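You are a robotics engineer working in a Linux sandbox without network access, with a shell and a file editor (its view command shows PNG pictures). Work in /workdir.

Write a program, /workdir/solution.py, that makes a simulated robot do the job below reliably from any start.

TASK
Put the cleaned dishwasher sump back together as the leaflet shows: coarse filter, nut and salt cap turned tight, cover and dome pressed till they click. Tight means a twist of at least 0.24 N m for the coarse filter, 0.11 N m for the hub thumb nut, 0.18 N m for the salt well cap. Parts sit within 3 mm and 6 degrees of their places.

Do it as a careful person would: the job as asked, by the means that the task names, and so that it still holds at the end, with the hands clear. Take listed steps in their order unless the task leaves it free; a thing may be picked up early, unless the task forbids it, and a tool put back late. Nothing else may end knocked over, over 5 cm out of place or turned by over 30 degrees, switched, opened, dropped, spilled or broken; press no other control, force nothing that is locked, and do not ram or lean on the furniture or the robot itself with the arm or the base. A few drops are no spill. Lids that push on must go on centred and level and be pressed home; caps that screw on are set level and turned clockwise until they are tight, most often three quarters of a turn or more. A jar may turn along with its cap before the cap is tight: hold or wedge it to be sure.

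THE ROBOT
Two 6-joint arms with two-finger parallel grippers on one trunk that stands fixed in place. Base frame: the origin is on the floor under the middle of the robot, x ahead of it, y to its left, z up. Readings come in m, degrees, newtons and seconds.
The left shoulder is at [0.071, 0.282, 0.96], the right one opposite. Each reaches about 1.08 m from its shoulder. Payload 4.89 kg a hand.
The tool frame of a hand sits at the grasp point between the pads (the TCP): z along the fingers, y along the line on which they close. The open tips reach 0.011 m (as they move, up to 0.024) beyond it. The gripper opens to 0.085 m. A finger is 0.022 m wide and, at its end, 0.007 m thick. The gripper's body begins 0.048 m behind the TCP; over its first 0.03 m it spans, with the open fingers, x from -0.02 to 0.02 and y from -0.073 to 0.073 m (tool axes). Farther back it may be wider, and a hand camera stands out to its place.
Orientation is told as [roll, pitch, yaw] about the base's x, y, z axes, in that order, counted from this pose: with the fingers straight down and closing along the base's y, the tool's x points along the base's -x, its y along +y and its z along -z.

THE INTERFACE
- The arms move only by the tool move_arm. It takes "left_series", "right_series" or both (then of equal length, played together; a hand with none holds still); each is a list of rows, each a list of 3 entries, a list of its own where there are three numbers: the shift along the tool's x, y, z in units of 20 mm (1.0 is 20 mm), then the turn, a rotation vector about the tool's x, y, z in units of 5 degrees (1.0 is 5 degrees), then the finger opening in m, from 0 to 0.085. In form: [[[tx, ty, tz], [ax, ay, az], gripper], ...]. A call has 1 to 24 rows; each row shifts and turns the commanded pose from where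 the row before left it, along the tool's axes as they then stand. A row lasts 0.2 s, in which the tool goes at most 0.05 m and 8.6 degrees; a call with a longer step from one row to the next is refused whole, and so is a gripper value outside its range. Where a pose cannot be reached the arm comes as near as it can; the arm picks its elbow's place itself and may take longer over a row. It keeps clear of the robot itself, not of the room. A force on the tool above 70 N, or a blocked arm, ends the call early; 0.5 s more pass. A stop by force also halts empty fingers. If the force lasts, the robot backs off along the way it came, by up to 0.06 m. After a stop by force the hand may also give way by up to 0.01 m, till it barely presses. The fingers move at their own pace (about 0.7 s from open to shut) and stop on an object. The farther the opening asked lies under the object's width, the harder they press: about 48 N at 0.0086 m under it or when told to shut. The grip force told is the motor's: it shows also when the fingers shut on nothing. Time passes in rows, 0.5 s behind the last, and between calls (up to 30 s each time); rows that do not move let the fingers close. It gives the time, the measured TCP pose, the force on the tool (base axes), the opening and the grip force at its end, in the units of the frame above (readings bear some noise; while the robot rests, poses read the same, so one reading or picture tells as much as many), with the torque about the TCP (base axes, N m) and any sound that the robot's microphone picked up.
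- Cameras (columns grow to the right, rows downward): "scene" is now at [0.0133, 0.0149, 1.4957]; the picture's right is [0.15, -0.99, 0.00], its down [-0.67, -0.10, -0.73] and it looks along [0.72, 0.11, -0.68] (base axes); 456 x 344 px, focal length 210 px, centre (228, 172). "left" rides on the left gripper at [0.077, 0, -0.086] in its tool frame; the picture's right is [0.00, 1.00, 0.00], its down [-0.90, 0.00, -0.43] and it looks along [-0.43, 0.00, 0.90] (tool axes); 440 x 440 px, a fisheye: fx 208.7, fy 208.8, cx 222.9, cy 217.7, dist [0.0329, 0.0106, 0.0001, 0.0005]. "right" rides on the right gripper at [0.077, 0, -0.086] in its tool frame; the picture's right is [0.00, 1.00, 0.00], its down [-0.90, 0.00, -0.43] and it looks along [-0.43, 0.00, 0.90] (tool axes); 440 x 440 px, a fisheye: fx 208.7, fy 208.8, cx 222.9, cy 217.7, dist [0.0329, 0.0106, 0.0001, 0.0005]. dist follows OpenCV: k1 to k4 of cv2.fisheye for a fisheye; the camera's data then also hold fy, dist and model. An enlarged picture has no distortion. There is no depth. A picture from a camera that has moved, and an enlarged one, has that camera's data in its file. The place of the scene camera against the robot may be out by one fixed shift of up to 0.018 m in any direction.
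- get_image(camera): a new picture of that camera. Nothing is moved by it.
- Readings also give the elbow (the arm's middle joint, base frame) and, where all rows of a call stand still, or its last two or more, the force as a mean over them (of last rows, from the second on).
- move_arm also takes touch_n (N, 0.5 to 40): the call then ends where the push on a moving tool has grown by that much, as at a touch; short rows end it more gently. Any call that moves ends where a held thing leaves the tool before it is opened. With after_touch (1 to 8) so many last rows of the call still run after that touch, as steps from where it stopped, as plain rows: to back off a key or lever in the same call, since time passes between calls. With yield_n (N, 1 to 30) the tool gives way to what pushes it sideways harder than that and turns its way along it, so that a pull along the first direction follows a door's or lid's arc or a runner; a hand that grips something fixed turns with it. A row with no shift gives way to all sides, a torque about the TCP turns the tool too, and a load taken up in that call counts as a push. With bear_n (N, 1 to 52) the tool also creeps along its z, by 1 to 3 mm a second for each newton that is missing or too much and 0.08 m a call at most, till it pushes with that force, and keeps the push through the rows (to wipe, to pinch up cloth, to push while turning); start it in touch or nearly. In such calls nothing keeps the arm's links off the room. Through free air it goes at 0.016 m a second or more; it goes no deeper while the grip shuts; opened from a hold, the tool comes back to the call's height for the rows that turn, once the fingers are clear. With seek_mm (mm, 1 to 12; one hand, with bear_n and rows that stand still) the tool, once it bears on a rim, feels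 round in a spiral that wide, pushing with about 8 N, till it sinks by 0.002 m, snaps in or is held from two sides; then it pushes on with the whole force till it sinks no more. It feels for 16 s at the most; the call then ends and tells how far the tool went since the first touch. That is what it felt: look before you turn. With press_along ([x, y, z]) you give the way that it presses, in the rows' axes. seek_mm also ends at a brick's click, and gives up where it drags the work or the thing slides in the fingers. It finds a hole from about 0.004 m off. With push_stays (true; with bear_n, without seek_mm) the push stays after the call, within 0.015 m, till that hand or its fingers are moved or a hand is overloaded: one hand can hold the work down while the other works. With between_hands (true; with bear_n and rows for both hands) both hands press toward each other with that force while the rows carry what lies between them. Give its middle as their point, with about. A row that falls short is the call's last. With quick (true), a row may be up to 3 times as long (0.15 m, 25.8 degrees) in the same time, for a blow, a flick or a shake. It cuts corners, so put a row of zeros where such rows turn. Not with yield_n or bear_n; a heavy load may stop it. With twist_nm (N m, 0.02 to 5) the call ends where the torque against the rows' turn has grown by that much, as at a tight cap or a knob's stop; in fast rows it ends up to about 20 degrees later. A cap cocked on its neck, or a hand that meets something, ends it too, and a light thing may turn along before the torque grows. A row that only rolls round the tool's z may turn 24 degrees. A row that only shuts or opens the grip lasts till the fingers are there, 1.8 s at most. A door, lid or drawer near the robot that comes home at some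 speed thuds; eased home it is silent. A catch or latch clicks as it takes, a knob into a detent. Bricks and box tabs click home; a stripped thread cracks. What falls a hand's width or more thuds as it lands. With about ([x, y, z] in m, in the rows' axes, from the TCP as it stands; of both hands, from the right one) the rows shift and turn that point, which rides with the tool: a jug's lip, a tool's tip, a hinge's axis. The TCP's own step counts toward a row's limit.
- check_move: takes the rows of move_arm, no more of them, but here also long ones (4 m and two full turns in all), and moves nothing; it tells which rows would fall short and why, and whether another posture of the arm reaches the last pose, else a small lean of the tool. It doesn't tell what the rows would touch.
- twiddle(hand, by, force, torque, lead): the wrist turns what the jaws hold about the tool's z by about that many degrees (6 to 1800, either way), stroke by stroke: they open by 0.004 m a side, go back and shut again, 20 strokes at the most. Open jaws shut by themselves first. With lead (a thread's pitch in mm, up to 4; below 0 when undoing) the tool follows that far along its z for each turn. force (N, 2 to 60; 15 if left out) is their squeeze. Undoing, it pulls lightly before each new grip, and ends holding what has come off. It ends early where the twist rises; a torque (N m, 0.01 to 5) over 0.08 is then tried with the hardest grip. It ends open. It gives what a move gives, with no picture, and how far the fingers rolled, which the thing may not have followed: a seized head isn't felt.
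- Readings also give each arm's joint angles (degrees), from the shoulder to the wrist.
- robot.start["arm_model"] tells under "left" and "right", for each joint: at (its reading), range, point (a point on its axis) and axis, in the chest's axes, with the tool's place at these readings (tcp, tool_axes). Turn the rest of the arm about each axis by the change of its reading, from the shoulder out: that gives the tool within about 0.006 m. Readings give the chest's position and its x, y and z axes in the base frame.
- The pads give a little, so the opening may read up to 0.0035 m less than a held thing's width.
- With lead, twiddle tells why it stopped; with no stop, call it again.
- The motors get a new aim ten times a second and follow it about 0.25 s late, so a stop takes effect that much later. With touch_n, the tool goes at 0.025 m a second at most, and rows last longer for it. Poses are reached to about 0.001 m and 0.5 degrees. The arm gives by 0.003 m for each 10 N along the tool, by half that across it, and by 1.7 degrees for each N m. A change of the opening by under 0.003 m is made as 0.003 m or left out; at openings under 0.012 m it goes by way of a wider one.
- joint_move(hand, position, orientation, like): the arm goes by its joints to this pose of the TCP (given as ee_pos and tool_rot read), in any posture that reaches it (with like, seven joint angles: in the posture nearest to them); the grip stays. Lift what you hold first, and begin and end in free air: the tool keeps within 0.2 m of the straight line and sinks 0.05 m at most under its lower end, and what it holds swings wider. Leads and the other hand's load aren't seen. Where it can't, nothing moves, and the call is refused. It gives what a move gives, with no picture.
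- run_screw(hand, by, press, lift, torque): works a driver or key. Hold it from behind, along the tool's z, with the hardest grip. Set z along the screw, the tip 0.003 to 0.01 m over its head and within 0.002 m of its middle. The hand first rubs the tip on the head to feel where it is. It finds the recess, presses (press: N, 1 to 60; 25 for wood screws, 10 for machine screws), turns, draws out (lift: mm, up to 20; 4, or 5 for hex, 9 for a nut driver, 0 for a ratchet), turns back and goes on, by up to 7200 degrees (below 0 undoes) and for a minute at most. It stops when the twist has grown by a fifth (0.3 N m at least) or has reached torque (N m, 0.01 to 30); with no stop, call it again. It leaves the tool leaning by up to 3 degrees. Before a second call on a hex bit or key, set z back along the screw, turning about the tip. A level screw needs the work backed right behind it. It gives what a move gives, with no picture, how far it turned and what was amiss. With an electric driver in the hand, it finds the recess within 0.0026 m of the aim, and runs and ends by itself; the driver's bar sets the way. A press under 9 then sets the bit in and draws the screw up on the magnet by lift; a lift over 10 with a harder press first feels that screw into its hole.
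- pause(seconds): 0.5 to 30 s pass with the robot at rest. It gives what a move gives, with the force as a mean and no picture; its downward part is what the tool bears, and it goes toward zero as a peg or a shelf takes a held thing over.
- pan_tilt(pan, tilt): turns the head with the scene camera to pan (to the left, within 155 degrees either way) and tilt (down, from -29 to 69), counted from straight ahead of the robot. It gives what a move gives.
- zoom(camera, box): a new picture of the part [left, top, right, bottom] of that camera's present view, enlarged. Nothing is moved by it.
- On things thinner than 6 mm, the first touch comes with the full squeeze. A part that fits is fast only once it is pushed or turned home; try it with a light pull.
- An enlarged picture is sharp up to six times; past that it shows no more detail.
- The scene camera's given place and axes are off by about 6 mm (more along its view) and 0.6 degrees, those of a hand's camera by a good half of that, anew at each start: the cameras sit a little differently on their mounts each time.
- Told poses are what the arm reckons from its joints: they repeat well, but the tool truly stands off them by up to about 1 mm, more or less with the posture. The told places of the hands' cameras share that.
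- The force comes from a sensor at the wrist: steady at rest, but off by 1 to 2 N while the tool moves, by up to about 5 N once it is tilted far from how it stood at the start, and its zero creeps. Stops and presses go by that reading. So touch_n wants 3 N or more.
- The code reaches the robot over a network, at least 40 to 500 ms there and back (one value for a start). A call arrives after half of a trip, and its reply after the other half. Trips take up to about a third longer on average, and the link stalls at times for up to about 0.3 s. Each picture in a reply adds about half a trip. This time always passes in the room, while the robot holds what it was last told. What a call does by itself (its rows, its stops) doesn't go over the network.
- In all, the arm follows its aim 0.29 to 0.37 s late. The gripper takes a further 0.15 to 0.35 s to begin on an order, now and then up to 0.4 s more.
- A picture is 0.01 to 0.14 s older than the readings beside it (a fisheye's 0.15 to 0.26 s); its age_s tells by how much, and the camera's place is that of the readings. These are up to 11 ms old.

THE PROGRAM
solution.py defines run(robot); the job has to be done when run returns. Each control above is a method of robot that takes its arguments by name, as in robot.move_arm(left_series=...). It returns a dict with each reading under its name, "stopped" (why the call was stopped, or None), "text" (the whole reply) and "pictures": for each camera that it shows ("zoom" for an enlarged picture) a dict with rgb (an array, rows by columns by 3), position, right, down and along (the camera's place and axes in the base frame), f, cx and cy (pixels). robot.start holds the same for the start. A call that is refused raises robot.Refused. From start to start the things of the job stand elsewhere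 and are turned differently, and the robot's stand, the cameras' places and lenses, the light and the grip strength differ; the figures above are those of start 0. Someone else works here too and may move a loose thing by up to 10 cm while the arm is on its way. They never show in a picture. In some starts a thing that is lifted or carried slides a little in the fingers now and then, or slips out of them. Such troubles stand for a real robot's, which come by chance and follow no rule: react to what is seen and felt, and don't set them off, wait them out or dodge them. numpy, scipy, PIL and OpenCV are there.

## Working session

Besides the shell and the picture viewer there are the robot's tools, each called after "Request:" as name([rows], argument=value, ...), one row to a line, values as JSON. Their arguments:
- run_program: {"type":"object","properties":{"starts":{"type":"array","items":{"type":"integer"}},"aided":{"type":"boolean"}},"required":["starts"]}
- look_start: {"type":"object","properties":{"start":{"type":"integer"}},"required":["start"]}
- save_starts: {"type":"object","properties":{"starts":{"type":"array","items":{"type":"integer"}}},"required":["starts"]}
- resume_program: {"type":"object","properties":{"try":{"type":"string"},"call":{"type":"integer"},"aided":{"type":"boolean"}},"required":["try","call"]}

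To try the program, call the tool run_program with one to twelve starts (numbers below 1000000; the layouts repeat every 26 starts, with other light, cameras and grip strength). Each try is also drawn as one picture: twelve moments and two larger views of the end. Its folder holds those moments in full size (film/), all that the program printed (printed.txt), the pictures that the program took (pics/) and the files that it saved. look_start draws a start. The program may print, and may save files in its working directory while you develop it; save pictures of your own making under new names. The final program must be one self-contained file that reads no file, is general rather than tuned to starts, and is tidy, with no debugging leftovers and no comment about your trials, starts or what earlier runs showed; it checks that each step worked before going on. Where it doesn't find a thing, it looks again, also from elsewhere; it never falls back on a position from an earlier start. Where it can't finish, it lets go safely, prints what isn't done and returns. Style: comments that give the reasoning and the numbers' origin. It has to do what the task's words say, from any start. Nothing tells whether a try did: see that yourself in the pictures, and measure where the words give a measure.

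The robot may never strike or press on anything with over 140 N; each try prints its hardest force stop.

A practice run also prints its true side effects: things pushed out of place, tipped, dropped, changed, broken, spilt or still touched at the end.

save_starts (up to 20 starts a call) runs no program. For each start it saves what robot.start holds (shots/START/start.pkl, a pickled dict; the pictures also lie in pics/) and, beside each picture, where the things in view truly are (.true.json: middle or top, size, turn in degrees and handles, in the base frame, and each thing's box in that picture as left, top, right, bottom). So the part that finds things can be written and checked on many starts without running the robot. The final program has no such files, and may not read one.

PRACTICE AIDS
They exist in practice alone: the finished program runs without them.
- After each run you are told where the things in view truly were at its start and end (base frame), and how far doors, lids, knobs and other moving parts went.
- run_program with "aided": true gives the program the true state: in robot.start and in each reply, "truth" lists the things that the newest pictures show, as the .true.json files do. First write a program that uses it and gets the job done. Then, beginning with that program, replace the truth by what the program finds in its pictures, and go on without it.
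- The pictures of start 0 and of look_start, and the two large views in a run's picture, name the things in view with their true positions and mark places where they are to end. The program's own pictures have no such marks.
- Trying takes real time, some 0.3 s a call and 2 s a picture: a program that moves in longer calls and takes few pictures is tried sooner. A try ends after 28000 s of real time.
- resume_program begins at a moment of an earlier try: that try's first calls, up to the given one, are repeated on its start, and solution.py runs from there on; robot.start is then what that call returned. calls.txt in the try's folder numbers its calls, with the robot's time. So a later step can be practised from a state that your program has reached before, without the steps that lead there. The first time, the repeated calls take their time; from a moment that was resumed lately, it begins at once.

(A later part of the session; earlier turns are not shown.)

```bash
cd /workdir; cat src/f_scene.py
```

```text
# --------------------------------------------------------------------- scene

FOUND = 0.5     # fit quality from which a thing counts as seen; wrong matches stay well under it
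SURE = 0.65     # no part fits a look-alike as well as this
FINE_STEP = 4 * MM
LOOSE = uncertainty(4, 4, 12, 12)
LEVEL = uncertainty(4, 0.3, 0.2, 8)
RESTING = uncertainty(4, 0.5, 3, 8)


def merit(part, seen):
    """Parts mostly stand or lie flat; a leaning pose has more freedom to match by chance."""
    usual = tilt(seen.pose) < 1.5 or (part.tall and abs(tilt(seen.pose) - part.lying) < 4)
    return seen.quality - 0.07 * (not usual)


class Scene:
    """What is known of the room, the pan and the parts, and the looking that keeps it up to date."""

    def __init__(self, robot):
        self.board, self.holder, self.screen = make_board(), make_holder(), make_screen()
        self.pan, self.parts = make_pan(), make_parts()
        self.room = []
        self.arms = [Arm(robot, side, self) for side in ("right", "left")]
        # Travel stays over the tallest loose part (70 mm), wherever one may have been put meanwhile.
        self.clutter = Thing("clutter", Shape().box(-1000, 1000, -2000, 2000, -700, 72), shift(1.5, 0, BOARD_TOP))
        self.trunk = Thing("trunk", Shape().box(-300, 200, -520, 520, 0, 1060).box(-300, 150, -160, 160, 0, 1650),
                           np.eye(4))

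    def other(self, arm):
        return self.arms[arm is self.arms[0]]

    def solid_things(self, without=None):
        return [thing for thing in (self.pan, self.holder, *self.parts) if thing.pose is not None and thing is not without]

    def in_way_of_hand(self, without=None):
        return self.room + [self.trunk] + [self.board] * (self.board.pose is not None) + self.solid_things(without)

    def in_way_of_travel(self, arm):
        return self.in_way_of_hand(arm.held) + [self.clutter, self.other(arm).as_obstacle()]

    def make_way_for(self, arm):
        if self.other(arm).calibrated:
            self.park(self.other(arm))

    def park(self, arm):
        """Takes an arm out to its own side, where it hides nothing and touches nothing."""
        if arm.parked:
            return
        sign = arm.linkage.sign
        spots = [shift(x, sign * y, z) @ turn("z", yaw) @ turn("y", lean) @ FINGERS_DOWN
                 for y in (0.62, 0.52, 0.42) for lean in (0, 25, -25) for z in (1.02, 1.1, 0.95)
                 for x in (0.6, 0.7, 0.8, 0.9, 0.5) for yaw in (0,)]
        joints, ok = arm.linkage.solve(np.array(spots), arm.posture)
        for i in np.flatnonzero(ok & (arm.travel_room(joints) > 5 * MM))[:3]:
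            with suppress(Trouble):
                arm.travel(spots[i], make_way=False)
                break
        arm.parked = True

    def over_pan(self, point):
        return bool(np.all(np.abs(apply(inverse(self.pan.pose), point[None])[0, :2]) < -self.pan.shape.low[:2]))

    def support(self, points):
        """Height of whatever lies under the points: table, board, or the pan and what sits in it."""
        own = apply(inverse(self.board.pose), points)
        on_board = np.all((own[:, :2] > self.board.shape.low[:2]) & (own[:, :2] < self.board.shape.high[:2]), 1)
        top = self.board.pose[2, 3]
        height = np.where(on_board, top, top + self.board.shape.low[2])
        levels = top + np.arange(1, 135, 2) * MM
        near = np.flatnonzero(np.linalg.norm(points[:, :2] - self.pan.pose[:2, 3], axis=1) < 0.19)
        column = np.stack(np.broadcast_arrays(points[near, :1], points[near, 1:2], levels), -1)
        for thing in [self.pan] + [part for part in self.parts if part.seated]:
            inside = thing.distance(column, 0.0) < 0
            height[near] = np.maximum(height[near], (inside * (levels + MM)).max(1, initial=0))
        return height

    def resting(self, part, spots, attitudes):
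        """The part in each attitude, with its middle over each spot and its lowest edge on the support."""
        centred = attitudes @ shift(*-part.shape.middle)
        outline = np.r_[part.shape.edges[:, 0], [[0, 0, 0]]]
        centred = raised(centred, -apply(centred, outline)[..., 2].min(1))
        return combine(shift(spots[:, 0], spots[:, 1], self.support(spots)), centred)

    def attitudes(self, part, step, odd=False):
        """The ways a part may lie, in turns that move its ends by about step. Odd ones are rarer."""
        yaws = turn("z", np.linspace(0, 360, max(8, round(5 * part.shape.radius / step)), endpoint=False))
        if not part.round:
            flat = yaws[:len(yaws) // len(part.spins) + 1]
            return combine(flat, turn("y", np.array([-6, 6]))) if odd else flat
        ways = [np.eye(4)[None]] * (not odd) + [combine(yaws, turn("y", part.lying))] * (part.tall != odd)
        if odd:
            ways += [combine(yaws[::2], turn("y", 27))] + [turn("y", np.array([180]))] * (not part.reversible)
        return np.concatenate(ways)

    # ---- board, pan and cameras

    def set_board(self, pose):
        self.board.pose = pose
        self.room = make_room(pose) + [self.screen] * (self.screen.pose is not None)
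        self.clutter.pose = pose @ shift(0.7)

    def set_pan(self, pose):
        for part in self.parts:
            if part.seated:
                part.pose = pose @ inverse(self.pan.pose) @ part.pose
        self.pan.pose = pose

    def find_pan(self):
        """From high up with the right hand, whose elbow has nothing in its way. Returns the pictures."""
        arm = self.arms[0]
        for x, y, z, yaw in ((0.64, -0.1, 1.14, 0), (0.7, -0.22, 1.1, 25), (0.55, -0.15, 1.2, -20)):
            arm.travel(shift(x, y, z) @ turn("z", yaw) @ FINGERS_DOWN)
            views = [arm.zoom(np.array([0.82, side, TABLE_TOP]), 0.36) for side in (-0.2, 0.22)]
            seen = self.search_pan(shift(0.85, 0.03, BOARD_TOP), views, 0.2, 0.35)
            if seen.quality > 0.6 * FOUND:
                self.pan.pose = shift(*seen.pose[:2, 3], BOARD_TOP) @ turn("z", heading(seen.pose))
                self.set_board(shift(*self.pan.pose[:3, 3]))    # will do till the board has been measured
                return views
        raise Trouble("the pan is not to be seen")

    def find_board(self, views):
        """The pan stands near the board's middle, and the robot faces the board's long side."""
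        for view in views:
            view.forget()
        poses = combine(self.board.pose, grid(0.09, 0.15, 0.01), turn("z", np.arange(-12, 13, 1.5)))
        guesses = search(self.board, poses, views, 0.01, keep=5, lean=0, lift=0)
        seen = best_fit(self.board, guesses, views, uncertainty(10, 0.1, 0.01, 2), widths=(5, 4, 3, 2, 1.5, 1.5),
                        others=[self.pan])
        if seen.quality < 0.6 * FOUND:
            raise Trouble("the board is not to be seen")
        self.set_board(shift(*seen.pose[:2, 3], self.pan.pose[2, 3]) @ turn("z", heading(seen.pose)))

    def find_screen(self):
        """The left elbow may start within millimetres of the screen, so the right hand measures it first."""
        arm, views = self.arms[0], []
        self.screen.pose = self.board.pose @ SCREEN_NEAR
        self.set_board(self.board.pose)
        corner = apply(self.screen.pose, np.array([[0.05, 0, 0.05]]))[0]
        # From over the left arm, and rolled so that the fingers are not in the way.
        for x, z in ((0.33, 1.48), (0.53, 1.46), (0.68, 1.36)):
            with suppress(Trouble):
                arm.travel(shift(x, 0, z) @ turn("z", 95) @ turn("y", -66) @ turn("z", 65) @ FINGERS_DOWN)
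                views.append(arm.zoom(corner, 0.18))
        guesses = search(self.screen, combine(grid(0.05, 0.06, 0.006), self.screen.pose), views, 0.006, lean=0, lift=0)
        guesses = [frame(self.screen.pose[:3, :3], guess[:3, 3]) for guess in guesses]
        seen = best_fit(self.screen, guesses, views, uncertainty(10, 0.1, 0.05, 0.05), widths=(4, 3, 2, 2, 1.5, 1.5, 1, 1))
        # One view alone does not tell how far off it is.
        if len(views) < 2 or seen.quality < FOUND:
            raise Trouble("the screen beside the left arm is not to be seen")
        self.screen.pose = seen.pose

    def search_pan(self, around, views, half_x, half_y):
        poses = combine(shift(*around[:3, 3]), grid(half_x, half_y, 0.016), turn("z", np.arange(0, 360, 6)))
        # The pan's outline is nearly the same when turned half round, so both ways are tried in detail.
        found = search(self.pan, poses, views, 0.014, keep=3, lean=0.2, lift=0.4)
        found += search(self.pan, combine(found[0], turn("z", 180), grid(0.01, 0.01, 0.005)), views, 0.008,
                        keep=1, lean=0.2, lift=0.4) if found else []
        return best_fit(self.pan, found, views, uncertainty(10, 6, 1, 3), others=[p for p in self.parts if p.seated])

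    def calibrate(self, arm, count):
        """Finds how the camera sits on its hand, from pictures of the pan taken at different rolls and slants.

        The told place is off by up to a centimetre in the picture; the parts have 1 to 2 mm of play.
        """
        views, sightings, start = [], [], self.pan.pose
        for i in range(2 * count):
            distance, slant = ((0.3, 12), (0.2, 32), (0.3, 35))[i % 3]
            point = apply(self.pan.pose, np.array([[0.07 * (-1) ** i, -0.02, 0.06]]))[0]
            views.append(arm.look(point, 0.4 * distance, distance, slant, unlike=views, ignore=[self.pan]))
            guesses = search(self.pan, combine(self.pan.pose, grid(0.02, 0.02, 0.004)), views[-1:], 0.006,
                             keep=1, lean=0.4)
            seen = best_fit(self.pan, guesses, views[-1:], uncertainty(5, 5, 1, 1))
            if seen.quality > FOUND:
                seen = fit(self.pan, seen.pose, views[-1:], uncertainty(10, 10, 2, 2), widths=(0.6, 0.5, 0.4, 0.4))
                sightings.append((views[-1], inverse(views[-1].camera) @ seen.pose, seen.information))
                self.adjust(arm, sightings, start)
            if len(sightings) == count:
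                break
        if len(sightings) < 2:
            raise Trouble(f"the {arm.side} camera does not make out the pan")
        chroma = []
        for view, _, _ in sightings:
            row, column, ok = view.lookup(view.project(apply(self.pan.pose, self.pan.core)))
            chroma += list((view.image[row, column][:, [0, 2]] - view.image[row, column][:, 1:2])[ok])
        # The pan's deck is a slightly blue grey.
        arm.cast, arm.calibrated = np.median(chroma, 0) - [-0.01, 0.02], True
        if self.other(arm).calibrated:
            # Each arm's told poses are off by a millimetre or so, but much the same all over the board.
            arm.bias, self.pan.pose = start @ inverse(self.pan.pose), start
            arm.rest(1)
        return views

    def adjust(self, arm, sightings, start):
        """Least squares for the pan's pose and the camera's mount, from the pan as each picture showed it."""
        for _ in range(3):
            # The mount is off by some 4 mm and 0.4 degrees; the pan stands level.
            normal, pull = np.zeros((12, 12)), np.zeros(12)
            normal[:6, :6] = uncertainty(2, 1.5, 0.01, 0.2) if self.other(arm).calibrated else uncertainty(30, 5, 0.01, 10)
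            normal[6:, 6:] = uncertainty(5, 5, 0.5, 0.5)
            pull[:6] = normal[:6, :6] @ offset(self.pan.pose, start)
            pull[6:] = normal[6:, 6:] @ offset(arm.mount, np.eye(4))
            for view, relative, information in sightings:
                seen = view.camera @ relative
                slopes = np.c_[np.eye(6), -np.stack([offset(seen, view.told @ nudged(arm.mount, 1e-5 * axis) @ relative)
                                                     for axis in np.eye(6)], 1) / 1e-5]
                # The told tool poses are themselves off by some 0.3 mm, differently in each posture.
                weight = np.linalg.inv(np.linalg.inv(information + np.eye(6))
                                       + np.linalg.inv(uncertainty(0.3, 0.3, 0.05, 0.05)))
                normal += slopes.T @ weight @ slopes
                pull += slopes.T @ weight @ offset(self.pan.pose, seen)
            step = np.linalg.solve(normal, pull)
            self.pan.pose, arm.mount = nudged(self.pan.pose, step[:6]), nudged(arm.mount, step[6:])

    def measure_pan(self, shape, views):
        """Climbs to the best fit nearby: edges run as little as 2.5 mm apart, so a fit may rest on the wrong one."""
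        best = Fit(self.pan.pose, 0.0, None)
        for _ in range(4):
            before = best
            best = best_fit(Thing("", shape), combine(before.pose, grid(0.0025, 0.0025, 0.0025)), views,
                            uncertainty(3, 0.5, 0.01, 0.5), others=self.solid_things(self.pan))
            if np.linalg.norm(offset(before.pose, best.pose)[:3]) < 1.5 * MM:
                break
        return Fit(shift(*best.pose[:2, 3], self.pan.pose[2, 3]) @ turn("z", heading(best.pose)), best.quality, None)

    def locate_pan(self):
        """Makes sure of the pan's place from wide pictures, which are good to about a millimetre."""
        views = []
        for attempt in range(5):
            half, distance = (0.16, 0.3) if attempt < 2 else (0.26, 0.4)
            views.append(self.look(self.pan.centre(), half, distance, 18, views, self.solid_things()))
            if attempt >= 2:
                found = self.search_pan(self.pan.pose, views[2:], 0.13, 0.13)
                if found.quality > 0.8 * FOUND:
                    self.set_pan(shift(*found.pose[:2, 3], self.pan.pose[2, 3]) @ turn("z", heading(found.pose)))
            seen = self.measure_pan(self.pan.shape, views)
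            # One picture is enough to confirm the place, but not to change it.
            moved = np.ptp(apply(np.array([seen.pose, self.pan.pose]), self.pan.core), axis=0).max() > 2 * MM
            if seen.quality > 0.85 * FOUND and (attempt or not moved):
                if moved or attempt >= 2:
                    self.set_pan(seen.pose)
                return
        raise Trouble("the pan is not to be seen")

    def locate_seat(self, part, arm):
        """Screwing drags the pan by a millimetre or two, so each seat is measured anew by the arm that fills it."""
        fittings = make_pan(rim=0, spacing=2).shape
        for _ in range(2):
            before, mouth = self.pan.pose, raised(self.pan.pose @ part.seat, part.entry)[:3, 3]
            seen = self.measure_pan(fittings, self.close_views(mouth, 0.06, 0.2, self.solid_things(), arm))
            if seen.quality > FOUND:
                return self.set_pan(seen.pose)
            self.locate_pan()
            if self.pan.pose is before:
                return None     # the seat is hidden by what sits in it already

    # ---- parts

    def look(self, point, half, distance, slant, unlike=(), ignore=(), arm=None):
        """A view by the given arm, or by the one that is handier."""
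        def cost(candidate):
            best = next(candidate.stations(point, half, distance, slant, unlike, ignore), (None, np.inf))[1]
            return best + 1.5 * candidate.parked + 3 * np.linalg.norm(point - candidate.linkage.shoulder)

        arms = [arm] if arm else sorted((a for a in self.arms if a.calibrated), key=cost)
        for candidate in arms:
            try:
                return candidate.look(point, half, distance, slant, unlike, ignore)
            except Trouble:
                if candidate is arms[-1]:
                    raise

    def close_views(self, point, half, distance, ignore, arm=None):
        """Two pictures of one camera from different sides."""
        first = self.look(point, half, distance, 24, (), ignore, arm)
        return [first, self.look(point, half, distance, 24, [first], ignore, first.arm)]

    def survey(self, slant=8, size=1.0):
        """Six overlapping pictures that cover the board and a hand's width of the table round it, or size times that."""
        tiles = np.array([(-0.1, 0.32), (0.11, 0.32), (-0.13, 0), (0.13, 0), (0.11, -0.32), (-0.1, -0.32)])
        views = []
        for point in apply(self.board.pose, np.c_[tiles * [1, size], np.full(6, 0.02)]):
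            with suppress(Trouble):
                views.append(self.look(point, 0.19 * size, 0.35 * size, slant, ignore=self.solid_things()))
        return views

    def candidates(self, part, views, around, half_x, half_y, step, odd=False, on_pan=False):
        """Fits of the part at the likeliest places in that rectangle, clear of what is known to be elsewhere."""
        spots = combine(around, grid(half_x, half_y, step))[:, :3, 3]
        spots = spots[apply(inverse(self.board.pose), spots)[:, 0] > self.room[0].shape.low[0]]    # on the table
        others = self.solid_things(part)
        probes = np.c_[spots[:, :2], self.support(spots) + 4 * MM]
        if not on_pan:
            probes[:, 2] = self.board.pose[2, 3] + 4 * MM
        for thing in others:
            free = thing.distance(probes, 0.01) > (8 * MM if thing in self.parts and not thing.seated else MM)
            spots, probes = spots[free], probes[free]
        if len(spots) == 0:
            return []
        poses = self.resting(part, spots, self.attitudes(part, step, odd))
        freedom = 1.0 if odd else 0.3
        guesses = search(part, poses, views, step, 3 if part.colour in HUES else 6, freedom, freedom, others)
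        fits = [self.settled(part, fit(part, pose, views, LOOSE, others=others), views) for pose in guesses]
        fits, places = [f for f in fits if self.plausible(part, f.pose)], []
        # A wide grid finds the place, but may miss the way the part lies there.
        for place in part.centre(np.reshape(guesses, (-1, 4, 4))) if step > FINE_STEP else ():
            if all(f.quality < SURE for f in fits) and all(np.linalg.norm(place - old) > 0.02 for old in places):
                places.append(place)
                fits += self.candidates(part, views, shift(*place), 0.016, 0.016, FINE_STEP, odd, on_pan)
        return fits

    def end_for_end(self, part, pose, views):
        """A lying tube looks much the same the other way round, so that way is fitted too."""
        if not 45 < tilt(pose) < 135:
            return []
        centre, others = part.centre(pose), self.solid_things(part)
        turned = combine(shift(*centre), grid(0.012, 0.012, 0.004), turn("z", np.arange(168, 193, 6)), shift(*-centre) @ pose)
        return [fit(part, guess, views, LOOSE, others=others) for guess in search(part, turned, views, FINE_STEP, keep=1)]

    def plausible(self, part, pose):
        """No part reaches into the board or another thing, nor lies within or round another loose part."""
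        away = part.centre(pose) - part.centre(self.pan.pose @ part.seat)
        if np.linalg.norm(away[:2]) < 6 * MM:
            # Much of a seated part is hidden, so that a wrong fit, sunk into the seat, can come close to the true one.
            return away[2] > -3 * MM
        others, outline = self.solid_things(part), apply(pose, part.shape.edges[:, 0])
        for other in others:
            if other in self.parts and not self.over_pan(other.centre()):
                middle = apply(inverse(other.pose), np.r_[part.centre(pose)[:2], other.centre()[2]][None])[0]
                if np.all((middle > other.shape.low - 3 * MM) & (middle < other.shape.high + 3 * MM)):
                    return False
        return overlap(part, pose[None], others)[0] < 4 * MM \
            and min(thing.distance(outline, 0.0).min() for thing in [self.board] + self.room) > -3 * MM

    def settled(self, part, free, views):
        """One picture tells little of depth, so a part near its support is fitted again as resting on it.

        One that seems nearly level on the board, on the table or in its seat is exactly so.
        """
        pose, seat, tries = free.pose, self.pan.pose @ part.seat, []
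        if part.reversible and tilt(pose) > 90:
            pose = pose @ shift(z=part.shape.high[2]) @ turn("x", 180)
        centre = part.centre(pose)
        if tilt(pose) < 12:
            floor = seat[2, 3] if np.linalg.norm(centre - part.centre(seat)) < 6 * MM else self.support(centre[None])[0]
            level = shift(*centre) @ turn("z", heading(pose)) @ shift(*-part.shape.middle)
            tries.append((level, level[2, 3] - floor, LEVEL))
        if not self.over_pan(centre):
            outline = apply(pose, part.shape.edges[:, 0])
            tries.append((pose, np.min(outline[:, 2] - self.support(outline)), RESTING))
        ray = np.linalg.inv(free.information + LOOSE)[2, :3]    # the way in which it is least sure
        for guess, gap, prior in tries:
            if abs(gap) < 10 * MM:
                guesses = shift(*-gap * ray / ray[2]) @ guess @ turn("z", np.zeros(1) if part.round else np.arange(-2, 3))
                seen = best_fit(part, guesses, views, prior, others=self.solid_things(part))
                if seen.quality > free.quality - 0.04:
                    return seen
        return Fit(pose, free.quality, free.information)

    def find_parts(self):
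        """First sight of all parts."""
        views = self.survey()
        board = fit(self.board, shift(*self.board.pose[:2, 3], self.pan.pose[2, 3]) @ turn("z", heading(self.board.pose)),
                    views, uncertainty(10, 0.1, 0.01, 2), widths=(5, 4, 3, 2, 1.5, 1, 1), others=[self.pan])
        self.set_board(board.pose)
        self.assign(views, 0.23, 0.49)
        guesses = search(self.holder, combine(self.board.pose, grid(0.19, 0.38, 0.004)), views, 0.004, lean=0, lift=0,
                         others=self.solid_things())
        holder = best_fit(self.holder, guesses, views, LEVEL, others=self.solid_things())
        self.holder.pose = holder.pose if holder.quality > 0.8 * FOUND else None

    def assign(self, views, half_x, half_y, on_pan=False):
        """Finds the parts whose places are unknown. The best fits go first, so that look-alikes are left their own."""
        def take(found, least):
            for part, seen in sorted(found, key=lambda pair: -merit(*pair)):
                if part.pose is None and merit(part, seen) > least and self.plausible(part, seen.pose):
                    part.pose = seen.pose

        found = []
        for odd in (False, True):
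            for part in sorted(self.parts, key=lambda p: (p.colour not in HUES, -p.shape.radius)):
                if part.pose is None:
                    fits = self.candidates(part, views, self.board.pose, half_x, half_y, self.step_for(part), odd, on_pan)
                    found += [(part, seen) for seen in fits]
                    take(found, SURE)
        take(found, 0.9 * FOUND)

    @staticmethod
    def step_for(part):
        """A search grid of a fifth of the part's size loses none of them."""
        return float(np.clip(part.shape.radius / 5, FINE_STEP, 9 * MM))

    def inspect(self, part):
        """Two close pictures from different sides. Says whether the part is where it was thought to be."""
        centre = part.centre()
        ignore = [part] + ([self.pan] + [p for p in self.parts if p.seated]) * self.over_pan(centre)
        views = self.close_views(centre, part.shape.radius + 0.02, max(0.2, 2.4 * part.shape.radius), ignore)
        others = self.solid_things(part)
        guesses = search(part, combine(grid(0.006, 0.006, 0.003), part.pose), views, FINE_STEP, keep=1)
        found = [self.settled(part, fit(part, pose, views, LOOSE, others=others), views) for pose in guesses + [part.pose]]
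        found += self.end_for_end(part, max(found, key=lambda f: f.quality).pose, views)
        for odd in (False, True):
            if max(f.quality for f in found) < 0.75:
                found += self.candidates(part, views, shift(*centre), 0.02, 0.02, FINE_STEP, odd, on_pan=True)
        seat, found = part.centre(self.pan.pose @ part.seat), [f for f in found if self.plausible(part, f.pose)]
        best = max(found, key=lambda f: merit(part, f) + 0.06 * (np.linalg.norm(part.centre(f.pose) - centre) < 3 * MM),
                   default=Fit(None, 0.0, None))
        in_seat = best.quality > 0 and np.linalg.norm(part.centre(best.pose) - seat) < 8 * MM
        seen = best.quality > FOUND * (0.9 if in_seat else 1.1)
        if seen:
            part.pose = best.pose
        return seen

    def locate(self, part):
        """Makes sure of a part's pose: where it was last seen, then round there, then everywhere."""
        if part.pose is not None and self.inspect(part):
            return
        part.lose()
        last = part.last_seen
        for attempt in range(0 if last is not None else 1, 4):
            if attempt == 0:
                views, area = [], (shift(*last), 0.13, 0.13)
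                for _ in range(3):
                    with suppress(Trouble):
                        views.append(self.look(last, 0.16, 0.32, 15, unlike=views, ignore=self.solid_things()))
            else:
                slant, size = ((15, 1.0), (30, 1.0), (15, 1.35))[attempt - 1]
                views, area = self.survey(slant, size), (self.board.pose, 0.3 * size, 0.52 * size)
            self.drop_missing(views)
            if attempt == 2:
                # A look-alike may have been given its place.
                for other in self.parts:
                    if not other.seated:
                        other.lose()
                self.assign(views, *area[1:], on_pan=True)
                part.lose()
            for odd in (False, True):
                found = self.candidates(part, views, *area, self.step_for(part), odd, on_pan=True)
                for guess in sorted(found, key=lambda f: -f.quality)[:2]:
                    if guess.quality > 0.8 * FOUND:
                        part.pose = guess.pose
                        with suppress(Trouble):
                            if self.inspect(part):
                                return
                        part.pose = None
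        raise Trouble(f"the {part.name} is not to be found")

    def drop_missing(self, views):
        """Forgets loose parts that the pictures ought to show and don't, so that their places are searched too."""
        for part in self.parts:
            if part.pose is not None and not part.seated:
                showing = [v for v in views if v.lookup(v.project(apply(part.pose, part.core)))[2].all()
                           and not hidden(part.centre()[None], v.camera[:3, 3], self.solid_things(part))[0]]
                if showing and fit(part, part.pose, showing, LOOSE, others=self.solid_things(part)).quality < 0.6 * FOUND:
                    part.lose()
```

```bash
cd /workdir; cat src/g_grasps.py; cat src/i_run.py; cat dev/log.py dev/t_job.py
```

```text
# -------------------------------------------------------------------- grasps

PLAY = 5 * MM       # each open finger stays this far from the part
SQUEEZE = 4 * MM    # an opening this far under a part's width presses with about 19 N
# Far things can only be reached with a leaning tool, and lying ones are taken from the side.
PITCHES = [0, 180] + [sign * pitch for pitch in (8, 16, 24, 32, 42, 52, 65, 83, 100, 115, 130, 150) for sign in (1, -1)]
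BITES = (3.2, 4.2, 5.2, 6.5, 8, 10)   # mm that the fingertips reach past the near end of the held face
GOOD_ENOUGH = 6.0   # the cost of a carry up to which no regrasp is looked for


@dataclass
class Grasp:
    tool: np.ndarray    # the tool's pose in the part's frame
    width: float
    cost: float
    play: float = PLAY


def grasps_of(part):
    """All ways to hold a part in which only the pads touch it. Long contacts and upright tools cost least."""
    grasps = []
    for rank, grip in enumerate(part.grips):
        width, band = grip.width * MM, grip.z1 - grip.z0
        tip, hand = tip_reach(width), hand_spheres(width + 2 * MM, PLAY - MM)
        contact = np.linspace((*grip.at, grip.z0), (*grip.at, grip.z1), 40) * MM
        for spin, pitch, bite in itertools.product(grip.spins, PITCHES, BITES):
            angle = math.radians(pitch)
            near = grip.z0 + band * (0.5 + np.clip(math.cos(angle), -0.5, 0.5))
            # A leaning pad holds with its lower corner, so that this corner need not reach deep.
            tool = shift(*np.array([*grip.at, near]) * MM) @ turn("z", spin) @ FINGERS_DOWN @ turn("y", pitch) \
                @ shift(4 * MM * math.sin(2 * angle), 0, bite * MM - tip)
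            x, _, z = apply(inverse(tool), contact).T
            length = band * np.mean((np.abs(x) < 9.5 * MM) & (z < tip))
            if length > 2.2 and np.min(part.shape.distance(apply(tool, hand[:, :3])) - hand[:, 3]) > -0.5 * MM:
                lean = min(abs(pitch), 45) / (12 if part.soft else 30)
                # The fingers ride up over a shallow edge, the more so on rubber.
                shallow = ((9 if part.soft else 4.5) / bite) ** 2
                grasps.append(Grasp(tool, width, 6 / length + shallow + lean ** 2 + rank))
    return grasps


def pushes_on(part):
    """Poses for pressing a part home: shut fingers on a lid's middle, or a finger on each side of the seal."""
    width, top = 2 * 25.4 * MM * part.soft, part.shape.high[2]
    return [Grasp(shift(z=top) @ FINGERS_DOWN @ turn("y", pitch) @ shift(9 * MM * np.sign(pitch), 0, -tip_reach(width)),
                  width, (pitch / 12) ** 2, play=0) for pitch in PITCHES if abs(pitch) < 35]


class Site:
    """A place for a part, with what it costs each arm to come down onto it by each grasp and at each spin."""

    def __init__(self, scene, part, pose, grasps, low=0.0, entry=0.0):
        self.pose, self.grasps, self.low, self.entry = pose, grasps, low, entry
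        bottom = apply(pose, part.shape.edges[:, 0])[:, 2].min()
        clutter = scene.clutter.pose[2, 3] + scene.clutter.shape.high[2]
        self.top = max(clutter + TRAVEL_MARGIN + 2 * MM - bottom, entry + 15 * MM, low + 25 * MM)
        self.tools = pose @ part.spins @ np.array([grasp.tool for grasp in grasps])[:, None]
        self.things = scene.in_way_of_hand(part)
        self.costs = {arm: self.rate(arm, self.tools, grasps) for arm in scene.arms if arm.calibrated}

    def rate(self, arm, tools, grasps):
        """Infinite where the arm does not reach or the hand would touch something, and higher near those limits."""
        levels = [level for level in self.low + np.array([0, 8, 20, 45]) * MM if level < self.top] + [self.top]
        joints, reachable = arm.linkage.solve(np.array([raised(tools, level) for level in levels]), arm.posture)
        spare = np.minimum(joints - JOINT_LOW, JOINT_HIGH - joints).min((0, -1))
        cost = 1.5 * ramp(spare, 15, 0) + np.abs(joints[0, ..., 5]) / 400 + 2 * (1 + tools[..., 2, 2])
        cost[~reachable.all(0) | (tools[..., 2, 2] > -0.25)] = np.inf
        room = np.full(cost.shape, np.inf)
        for width, play in {(grasp.width, grasp.play) for grasp in grasps}:
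            alike = np.array([grasp.width == width for grasp in grasps])[:, None]
            for level in joints:
                alive = alike & np.isfinite(cost) & (room > 0.3 * MM)
                if alive.any():
                    room[alive] = np.minimum(room[alive], arm.clearance(level[alive], hand_spheres(width, play),
                                                                        self.things, reach=5 * MM))
        return np.where(room > 0.3 * MM, cost + 1.5 * ramp(room, 4 * MM, 0) ** 2, np.inf)

    def best_tool(self, arm, index):
        return self.tools[index, np.argmin(self.costs[arm][index])]


@dataclass
class Carry:
    cost: float
    arm: Arm
    index: int      # of the grasp
    start: Site
    end: Site


def best_carry(start, end):
    """The cheapest arm and grasp that work at both sites."""
    carries = []
    for arm in start.costs:
        costs = start.costs[arm].min(1) + end.costs[arm].min(1) + [grasp.cost for grasp in start.grasps]
        carries.append(Carry(costs.min() + 0.2 * arm.parked, arm, int(costs.argmin()), start, end))
    return min(carries, key=lambda carry: carry.cost)


def free_spots(scene, part):
    """Well spread points on the board with room for the part and the fingers, those near the robot first."""
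    size = np.linalg.norm(part.shape.high[:2]) if not part.round else part.shape.radius
    spots = combine(scene.board.pose, grid(0.195 - min(size, 0.05), 0.385 - min(size, 0.05), 0.01))[:, :3, 3]
    room = np.min([thing.distance(spots + [0, 0, 4 * MM], 0.2) for thing in scene.solid_things(part)], 0)
    cost = spots[:, 0] + 0.3 * np.linalg.norm(spots - part.centre(), axis=1) - 3 * np.minimum(room, size + 0.04)
    cost[room < min(size + 0.012, 0.055)] = np.inf
    while np.isfinite(cost).any():
        spot = spots[cost.argmin()]
        cost[np.linalg.norm(spots - spot, axis=1) < 0.09] = np.inf
        yield spot


def stops_for(scene, part):
    """Poses in which the part can be set down for a new grasp. Lying ones come last, as round parts may roll."""
    spots = list(itertools.islice(free_spots(scene, part), 8))
    yaws = turn("z", heading(scene.board.pose) + np.arange(0, 360 / (1 if part.round else len(part.spins)), 45))
    ways = [np.eye(4)[None] if part.round else yaws]
    if part.round and tilt(part.pose) > 45:
        ways.append(combine(yaws, turn("y", part.lying)))
    others = scene.solid_things(part)
    for attitudes in ways:
        for spot in spots:
            for pose in scene.resting(part, spot[None], attitudes):
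                outline = apply(pose, part.shape.edges[:, 0])
                on_board = np.all(scene.support(outline[::7]) > scene.board.pose[2, 3] - MM)
                if on_board and min(thing.distance(outline, 0.02).min() for thing in others) > 8 * MM:
                    yield pose


def plan_carry(scene, part, grasps):
    """The next carry on the part's way: to its seat if one grasp will do, else to a stop from which one will."""
    start = Site(scene, part, part.pose, grasps)
    seat = Site(scene, part, scene.pan.pose @ part.seat, grasps, part.short, part.entry)
    first = best_carry(start, seat)
    total, reached, leading_on = first.cost, [], []
    regrasp = 3.0   # the cost of setting a part down and looking at it again
    for pose in itertools.islice(stops_for(scene, part), 48):
        if total < GOOD_ENOUGH + len(reached):
            break
        stop = Site(scene, part, pose, grasps)
        there, onward = best_carry(start, stop), best_carry(stop, seat)
        ways = [(there.cost + onward.cost + regrasp, there)]
        if not np.isfinite(total):
            ways += [(a.cost + best_carry(a.end, stop).cost + onward.cost + 2 * regrasp, a) for a in reached]
            ways += [(there.cost + best_carry(stop, b.start).cost + b.cost + 2 * regrasp, there) for b in leading_on]
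        total, first = min(ways + [(total, first)], key=lambda way: way[0])
        reached += [there] * bool(np.isfinite(there.cost))
        leading_on += [onward] * bool(np.isfinite(onward.cost))
    if not np.isfinite(total):
        raise Trouble(f"no grasp brings the {part.name} to its seat")
    return first


def run(robot):
    job = Job(robot)
    try:
        job.prepare()
        for part in job.scene.parts:
            job.install(part)
    except Trouble as trouble:
        # Later parts cover earlier ones, so it does not go on past a part that is missing.
        print(f"Stopped: {trouble}. Not done:", ", ".join(part.name for part in job.scene.parts if not part.seated))
    with suppress(Trouble):
        job.let_go()
        for arm in job.scene.arms:
            job.scene.park(arm)


# ======== development harness ========
import pickle, time, traceback
np.set_printoptions(precision=2, suppress=True, linewidth=170)
VIEWS=[]; TRUTH={}; TAG=['']; CALLS=[0]; SC=[None]; NOW=[0]
_init=View.__init__
def _vi(self,picture,arm):
    _init(self,picture,arm); self.n=len(VIEWS); sc=arm.scene
    VIEWS.append(dict(picture={k:v for k,v in picture.items() if k!='rgb'},bias=arm.bias,side=arm.side,pose=arm.pose,gap=arm.gap,mount=arm.mount,cast=arm.cast,tag=TAG[0],truth=dict(TRUTH),call=CALLS[0],
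        pan=sc.pan.pose,parts={p.name:(p.pose,p.seated) for p in sc.parts},held=arm.held and arm.held.name,in_hand=arm.in_hand))
View.__init__=_vi
CAP=[2400,1600,3600]; T0=time.time()
class Spy:
    def __init__(s,robot):
        s._r=robot; s.start=robot.start; s.Refused=robot.Refused; s.note(robot.start)
    def note(s,reply):
        t=reply.get('truth') or []
        if isinstance(t,dict): t=t.get('things',[])
        for x in t: TRUTH[x['name']]=x
        NOW[0]=reply.get('time_s',NOW[0])
    def __getattr__(s,name):
        f=getattr(s._r,name)
        def g(**k):
            if NOW[0]>CAP[0] or CALLS[0]>CAP[1] or time.time()-T0>CAP[2]: raise RuntimeError('dev cap')
            r=f(**k); CALLS[0]+=1; s.note(r)
            side='left' if ('left_series' in k or k.get('hand')=='left') else 'right'
            extra=[l for l in r['text'].splitlines() if not l.startswith(('left_','right_','time_s','chest','head pan','truth','elbow'))]
            if name!='zoom':
                _print(CALLS[0],name,side,len(k.get(side+'_series',[])),{a:b for a,b in k.items() if not a.endswith('series') and a!='press_along'},'pos',r.get(side+'_ee_pos'),'rot',r.get(side+'_tool_rot'),'j',r.get(side+'_joint angles'),'F',r.get(side+'_contact_force'),'M',r.get(side+'_ft_torque'),'gap',r.get(side+'_finger_gap'),r.get(side+'_finger_force'),r.get('stopped') or '',' | '.join(extra)[:400],file=CL,flush=True)
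            return r
        return g
TN={'spray arm':'short spray arm'}
def true_of(part): return TRUTH.get(TN.get(part.name,part.name))
def pp(p): return 'None' if p is None else f"{p[:3,3]*1e3} yaw {heading(p):.1f} tilt {tilt(p):.1f}"
_print=print
OUT=open('trace.txt','w'); CL=open('moves.txt','w')
def say(*a):
    _print(f'[{CALLS[0]} {NOW[0]:.0f}s v{len(VIEWS)} c{time.process_time():.0f}]',*a,file=OUT,flush=True)
def dump(sc):
    pickle.dump(dict(views=VIEWS,pan=sc.pan.pose,board=sc.board.pose,truth=TRUTH,mounts={a.side:a.mount for a in sc.arms},casts={a.side:a.cast for a in sc.arms}),open('log.pkl','wb'))
_ti=Trouble.__init__
def _tr(self,*a):
    _ti(self,*a); say('TROUBLE',*a); NT[0]+=1
    if NT[0]>MAXT[0] or time.time()-T0>MAXT[1]: raise RuntimeError('dev abort')
NT=[0]; MAXT=[7,2400]; T0=time.time()
Trouble.__init__=_tr
def wrapm(cls,name,post=None,pre=None):
    f=getattr(cls,name)
    def g(self,*a,**k):
        old=TAG[0]; TAG[0]=name+':'+next((x.name for x in a if isinstance(x,Part)),old.split(':')[-1])
        if pre: pre(self,*a,**k)
        try: r=f(self,*a,**k)
        finally: TAG[0]=old
        if post: post(self,r,*a,**k)
        return r
    setattr(cls,name,g)
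def terr(part):
    t=true_of(part)
    return '' if t is None or part.pose is None else f" truth-err {(part.centre()-t['centre'])*1e3} ttilt {t['tilt']}"
FITS=[]
_fit=fit
def fit(thing,*a,**k):
    r=_fit(thing,*a,**k); FITS.append((thing.name,round(float(r.quality),2))); return r
def fq():
    r=[q for _,q in FITS][-14:]; FITS.clear(); return r
def gdesc(g):
    z=g.tool[:3,2]; return f"pitch {angle_between(z,-UP):.0f} w{g.width*1e3:.0f} c{g.cost:.1f} tipz {(g.tool[:3,3]+z*tip_reach(g.width))[2]*1e3:.1f}"
def mis(p):
    b,a,d=JOB[0].misfit(p); return f"beside {b*1e3:.1f} above {a*1e3:.1f} deg {d:.1f}"
JOB=[None]
wrapm(Scene,'calibrate',lambda s,r,arm,n:say(arm.side,'mount',offset(np.eye(4),arm.mount)*1e3,'pan',pp(s.pan.pose),'bias',offset(np.eye(4),arm.bias)*1e3))
wrapm(Scene,'find_screen',lambda s,r:say('screen',pp(inverse(s.board.pose)@s.screen.pose)))
wrapm(Scene,'find_parts',lambda s,r:[say('  found',p.name,pp(p.pose),terr(p)) for p in s.parts+[s.holder]])
wrapm(Scene,'survey')
wrapm(Scene,'locate_pan',lambda s,r:say('  pan',pp(s.pan.pose),fq()[-3:],panerr(s)),lambda *a:fq())
wrapm(Scene,'inspect',lambda s,r,p:say('inspect',p.name,r,pp(p.pose),terr(p),mis(p) if s.over_pan(p.centre()) else '',fq()),lambda *a:fq())
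def panerr(s):
    t=TRUTH.get('sump pan'); return '' if not t else f"truth {np.array(t['centre'])*1e3} {t.get('yaw')}"
_cand=Scene.candidates
def _cd(self,part,views,around,hx,hy,step,odd=False,on_pan=False):
    t=time.process_time(); r=_cand(self,part,views,around,hx,hy,step,odd,on_pan)
    if on_pan and hx>0.05: say('   cands',part.name,odd,hx,f'{time.process_time()-t:.0f}s',[(np.round(part.centre(f.pose)*1e3).tolist(),round(float(tilt(f.pose))),round(float(f.quality),2)) for f in sorted(r,key=lambda f:-f.quality)[:3]],true_of(part) and (true_of(part)['centre'],true_of(part)['tilt']))
    return r
Scene.candidates=_cd
wrapm(Job,'install',None,lambda s,p:say('=====',p.name))
wrapm(Job,'carry',None,lambda s,p,c:say('carry',c.arm.side,f'{c.cost:.1f}',gdesc(c.start.grasps[c.index]),'seat' if c.end.entry else pp(c.end.pose)))
wrapm(Job,'pick',lambda s,r,arm,p,g,t,top:say('  picked, corrected by',(r[:3,3]-t[:3,3])*1e3,'gap',arm.gap,arm.squeeze,fq()),lambda *a:fq())
wrapm(Job,'look_in_hand',lambda s,r,arm,g:say('  in hand',(arm.in_hand[:3,3]-inverse(g.tool)[:3,3])*1e3,np.degrees(offset(inverse(g.tool),arm.in_hand)[3:]),terr(arm.held),fq()),lambda *a:fq())
wrapm(Job,'put'); wrapm(Job,'let_go')
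wrapm(Scene,'locate_seat',lambda s,r,p,a:say('  seat',a.side,offset(PB[0],s.pan.pose)[[0,1,5]]*[1e3,1e3,57.3],max(fq()),panerr(s)),lambda s,*a:(fq(),PB.__setitem__(0,s.pan.pose)))
PB=[0]
wrapm(Job,'press',lambda s,r,p:say('pressed',p.fast))
wrapm(Job,'screw',lambda s,r,p,g:say('screwed',p.fast))
wrapm(Job,'best_stroke',lambda s,r,p,g:say('stroke',r[0].side,gdesc(r[1]),r[2:4]))
_lower=Job.lower
def _lw(arm,tool,site):
    r=_lower(arm,tool,site); say(f'  lowered, short {r*1e3:.1f} F',arm.force); return r
Job.lower=staticmethod(_lw)
STEPS_PER_PART=7; MAXT[0]=14; MAXT[1]=3900; CAP[:]=[2900,1900,3900]
def run(robot):
    job=JOB[0]=Job(Spy(robot)); sc=job.scene
    try:
        job.prepare()
        for p in sc.parts:
            try: job.install(p)
            except RuntimeError: raise
            except Exception as e:
                if not isinstance(e,Trouble): say(traceback.format_exc()); job.let_go()
                _print('FAILED',p.name); p.seated=p.pose is not None and sc.over_pan(p.centre())
        for a in sc.arms: sc.park(a)
        say('ALL DONE')
    except Exception: say(traceback.format_exc()); _print('FAILED')
    finally: dump(sc)
```

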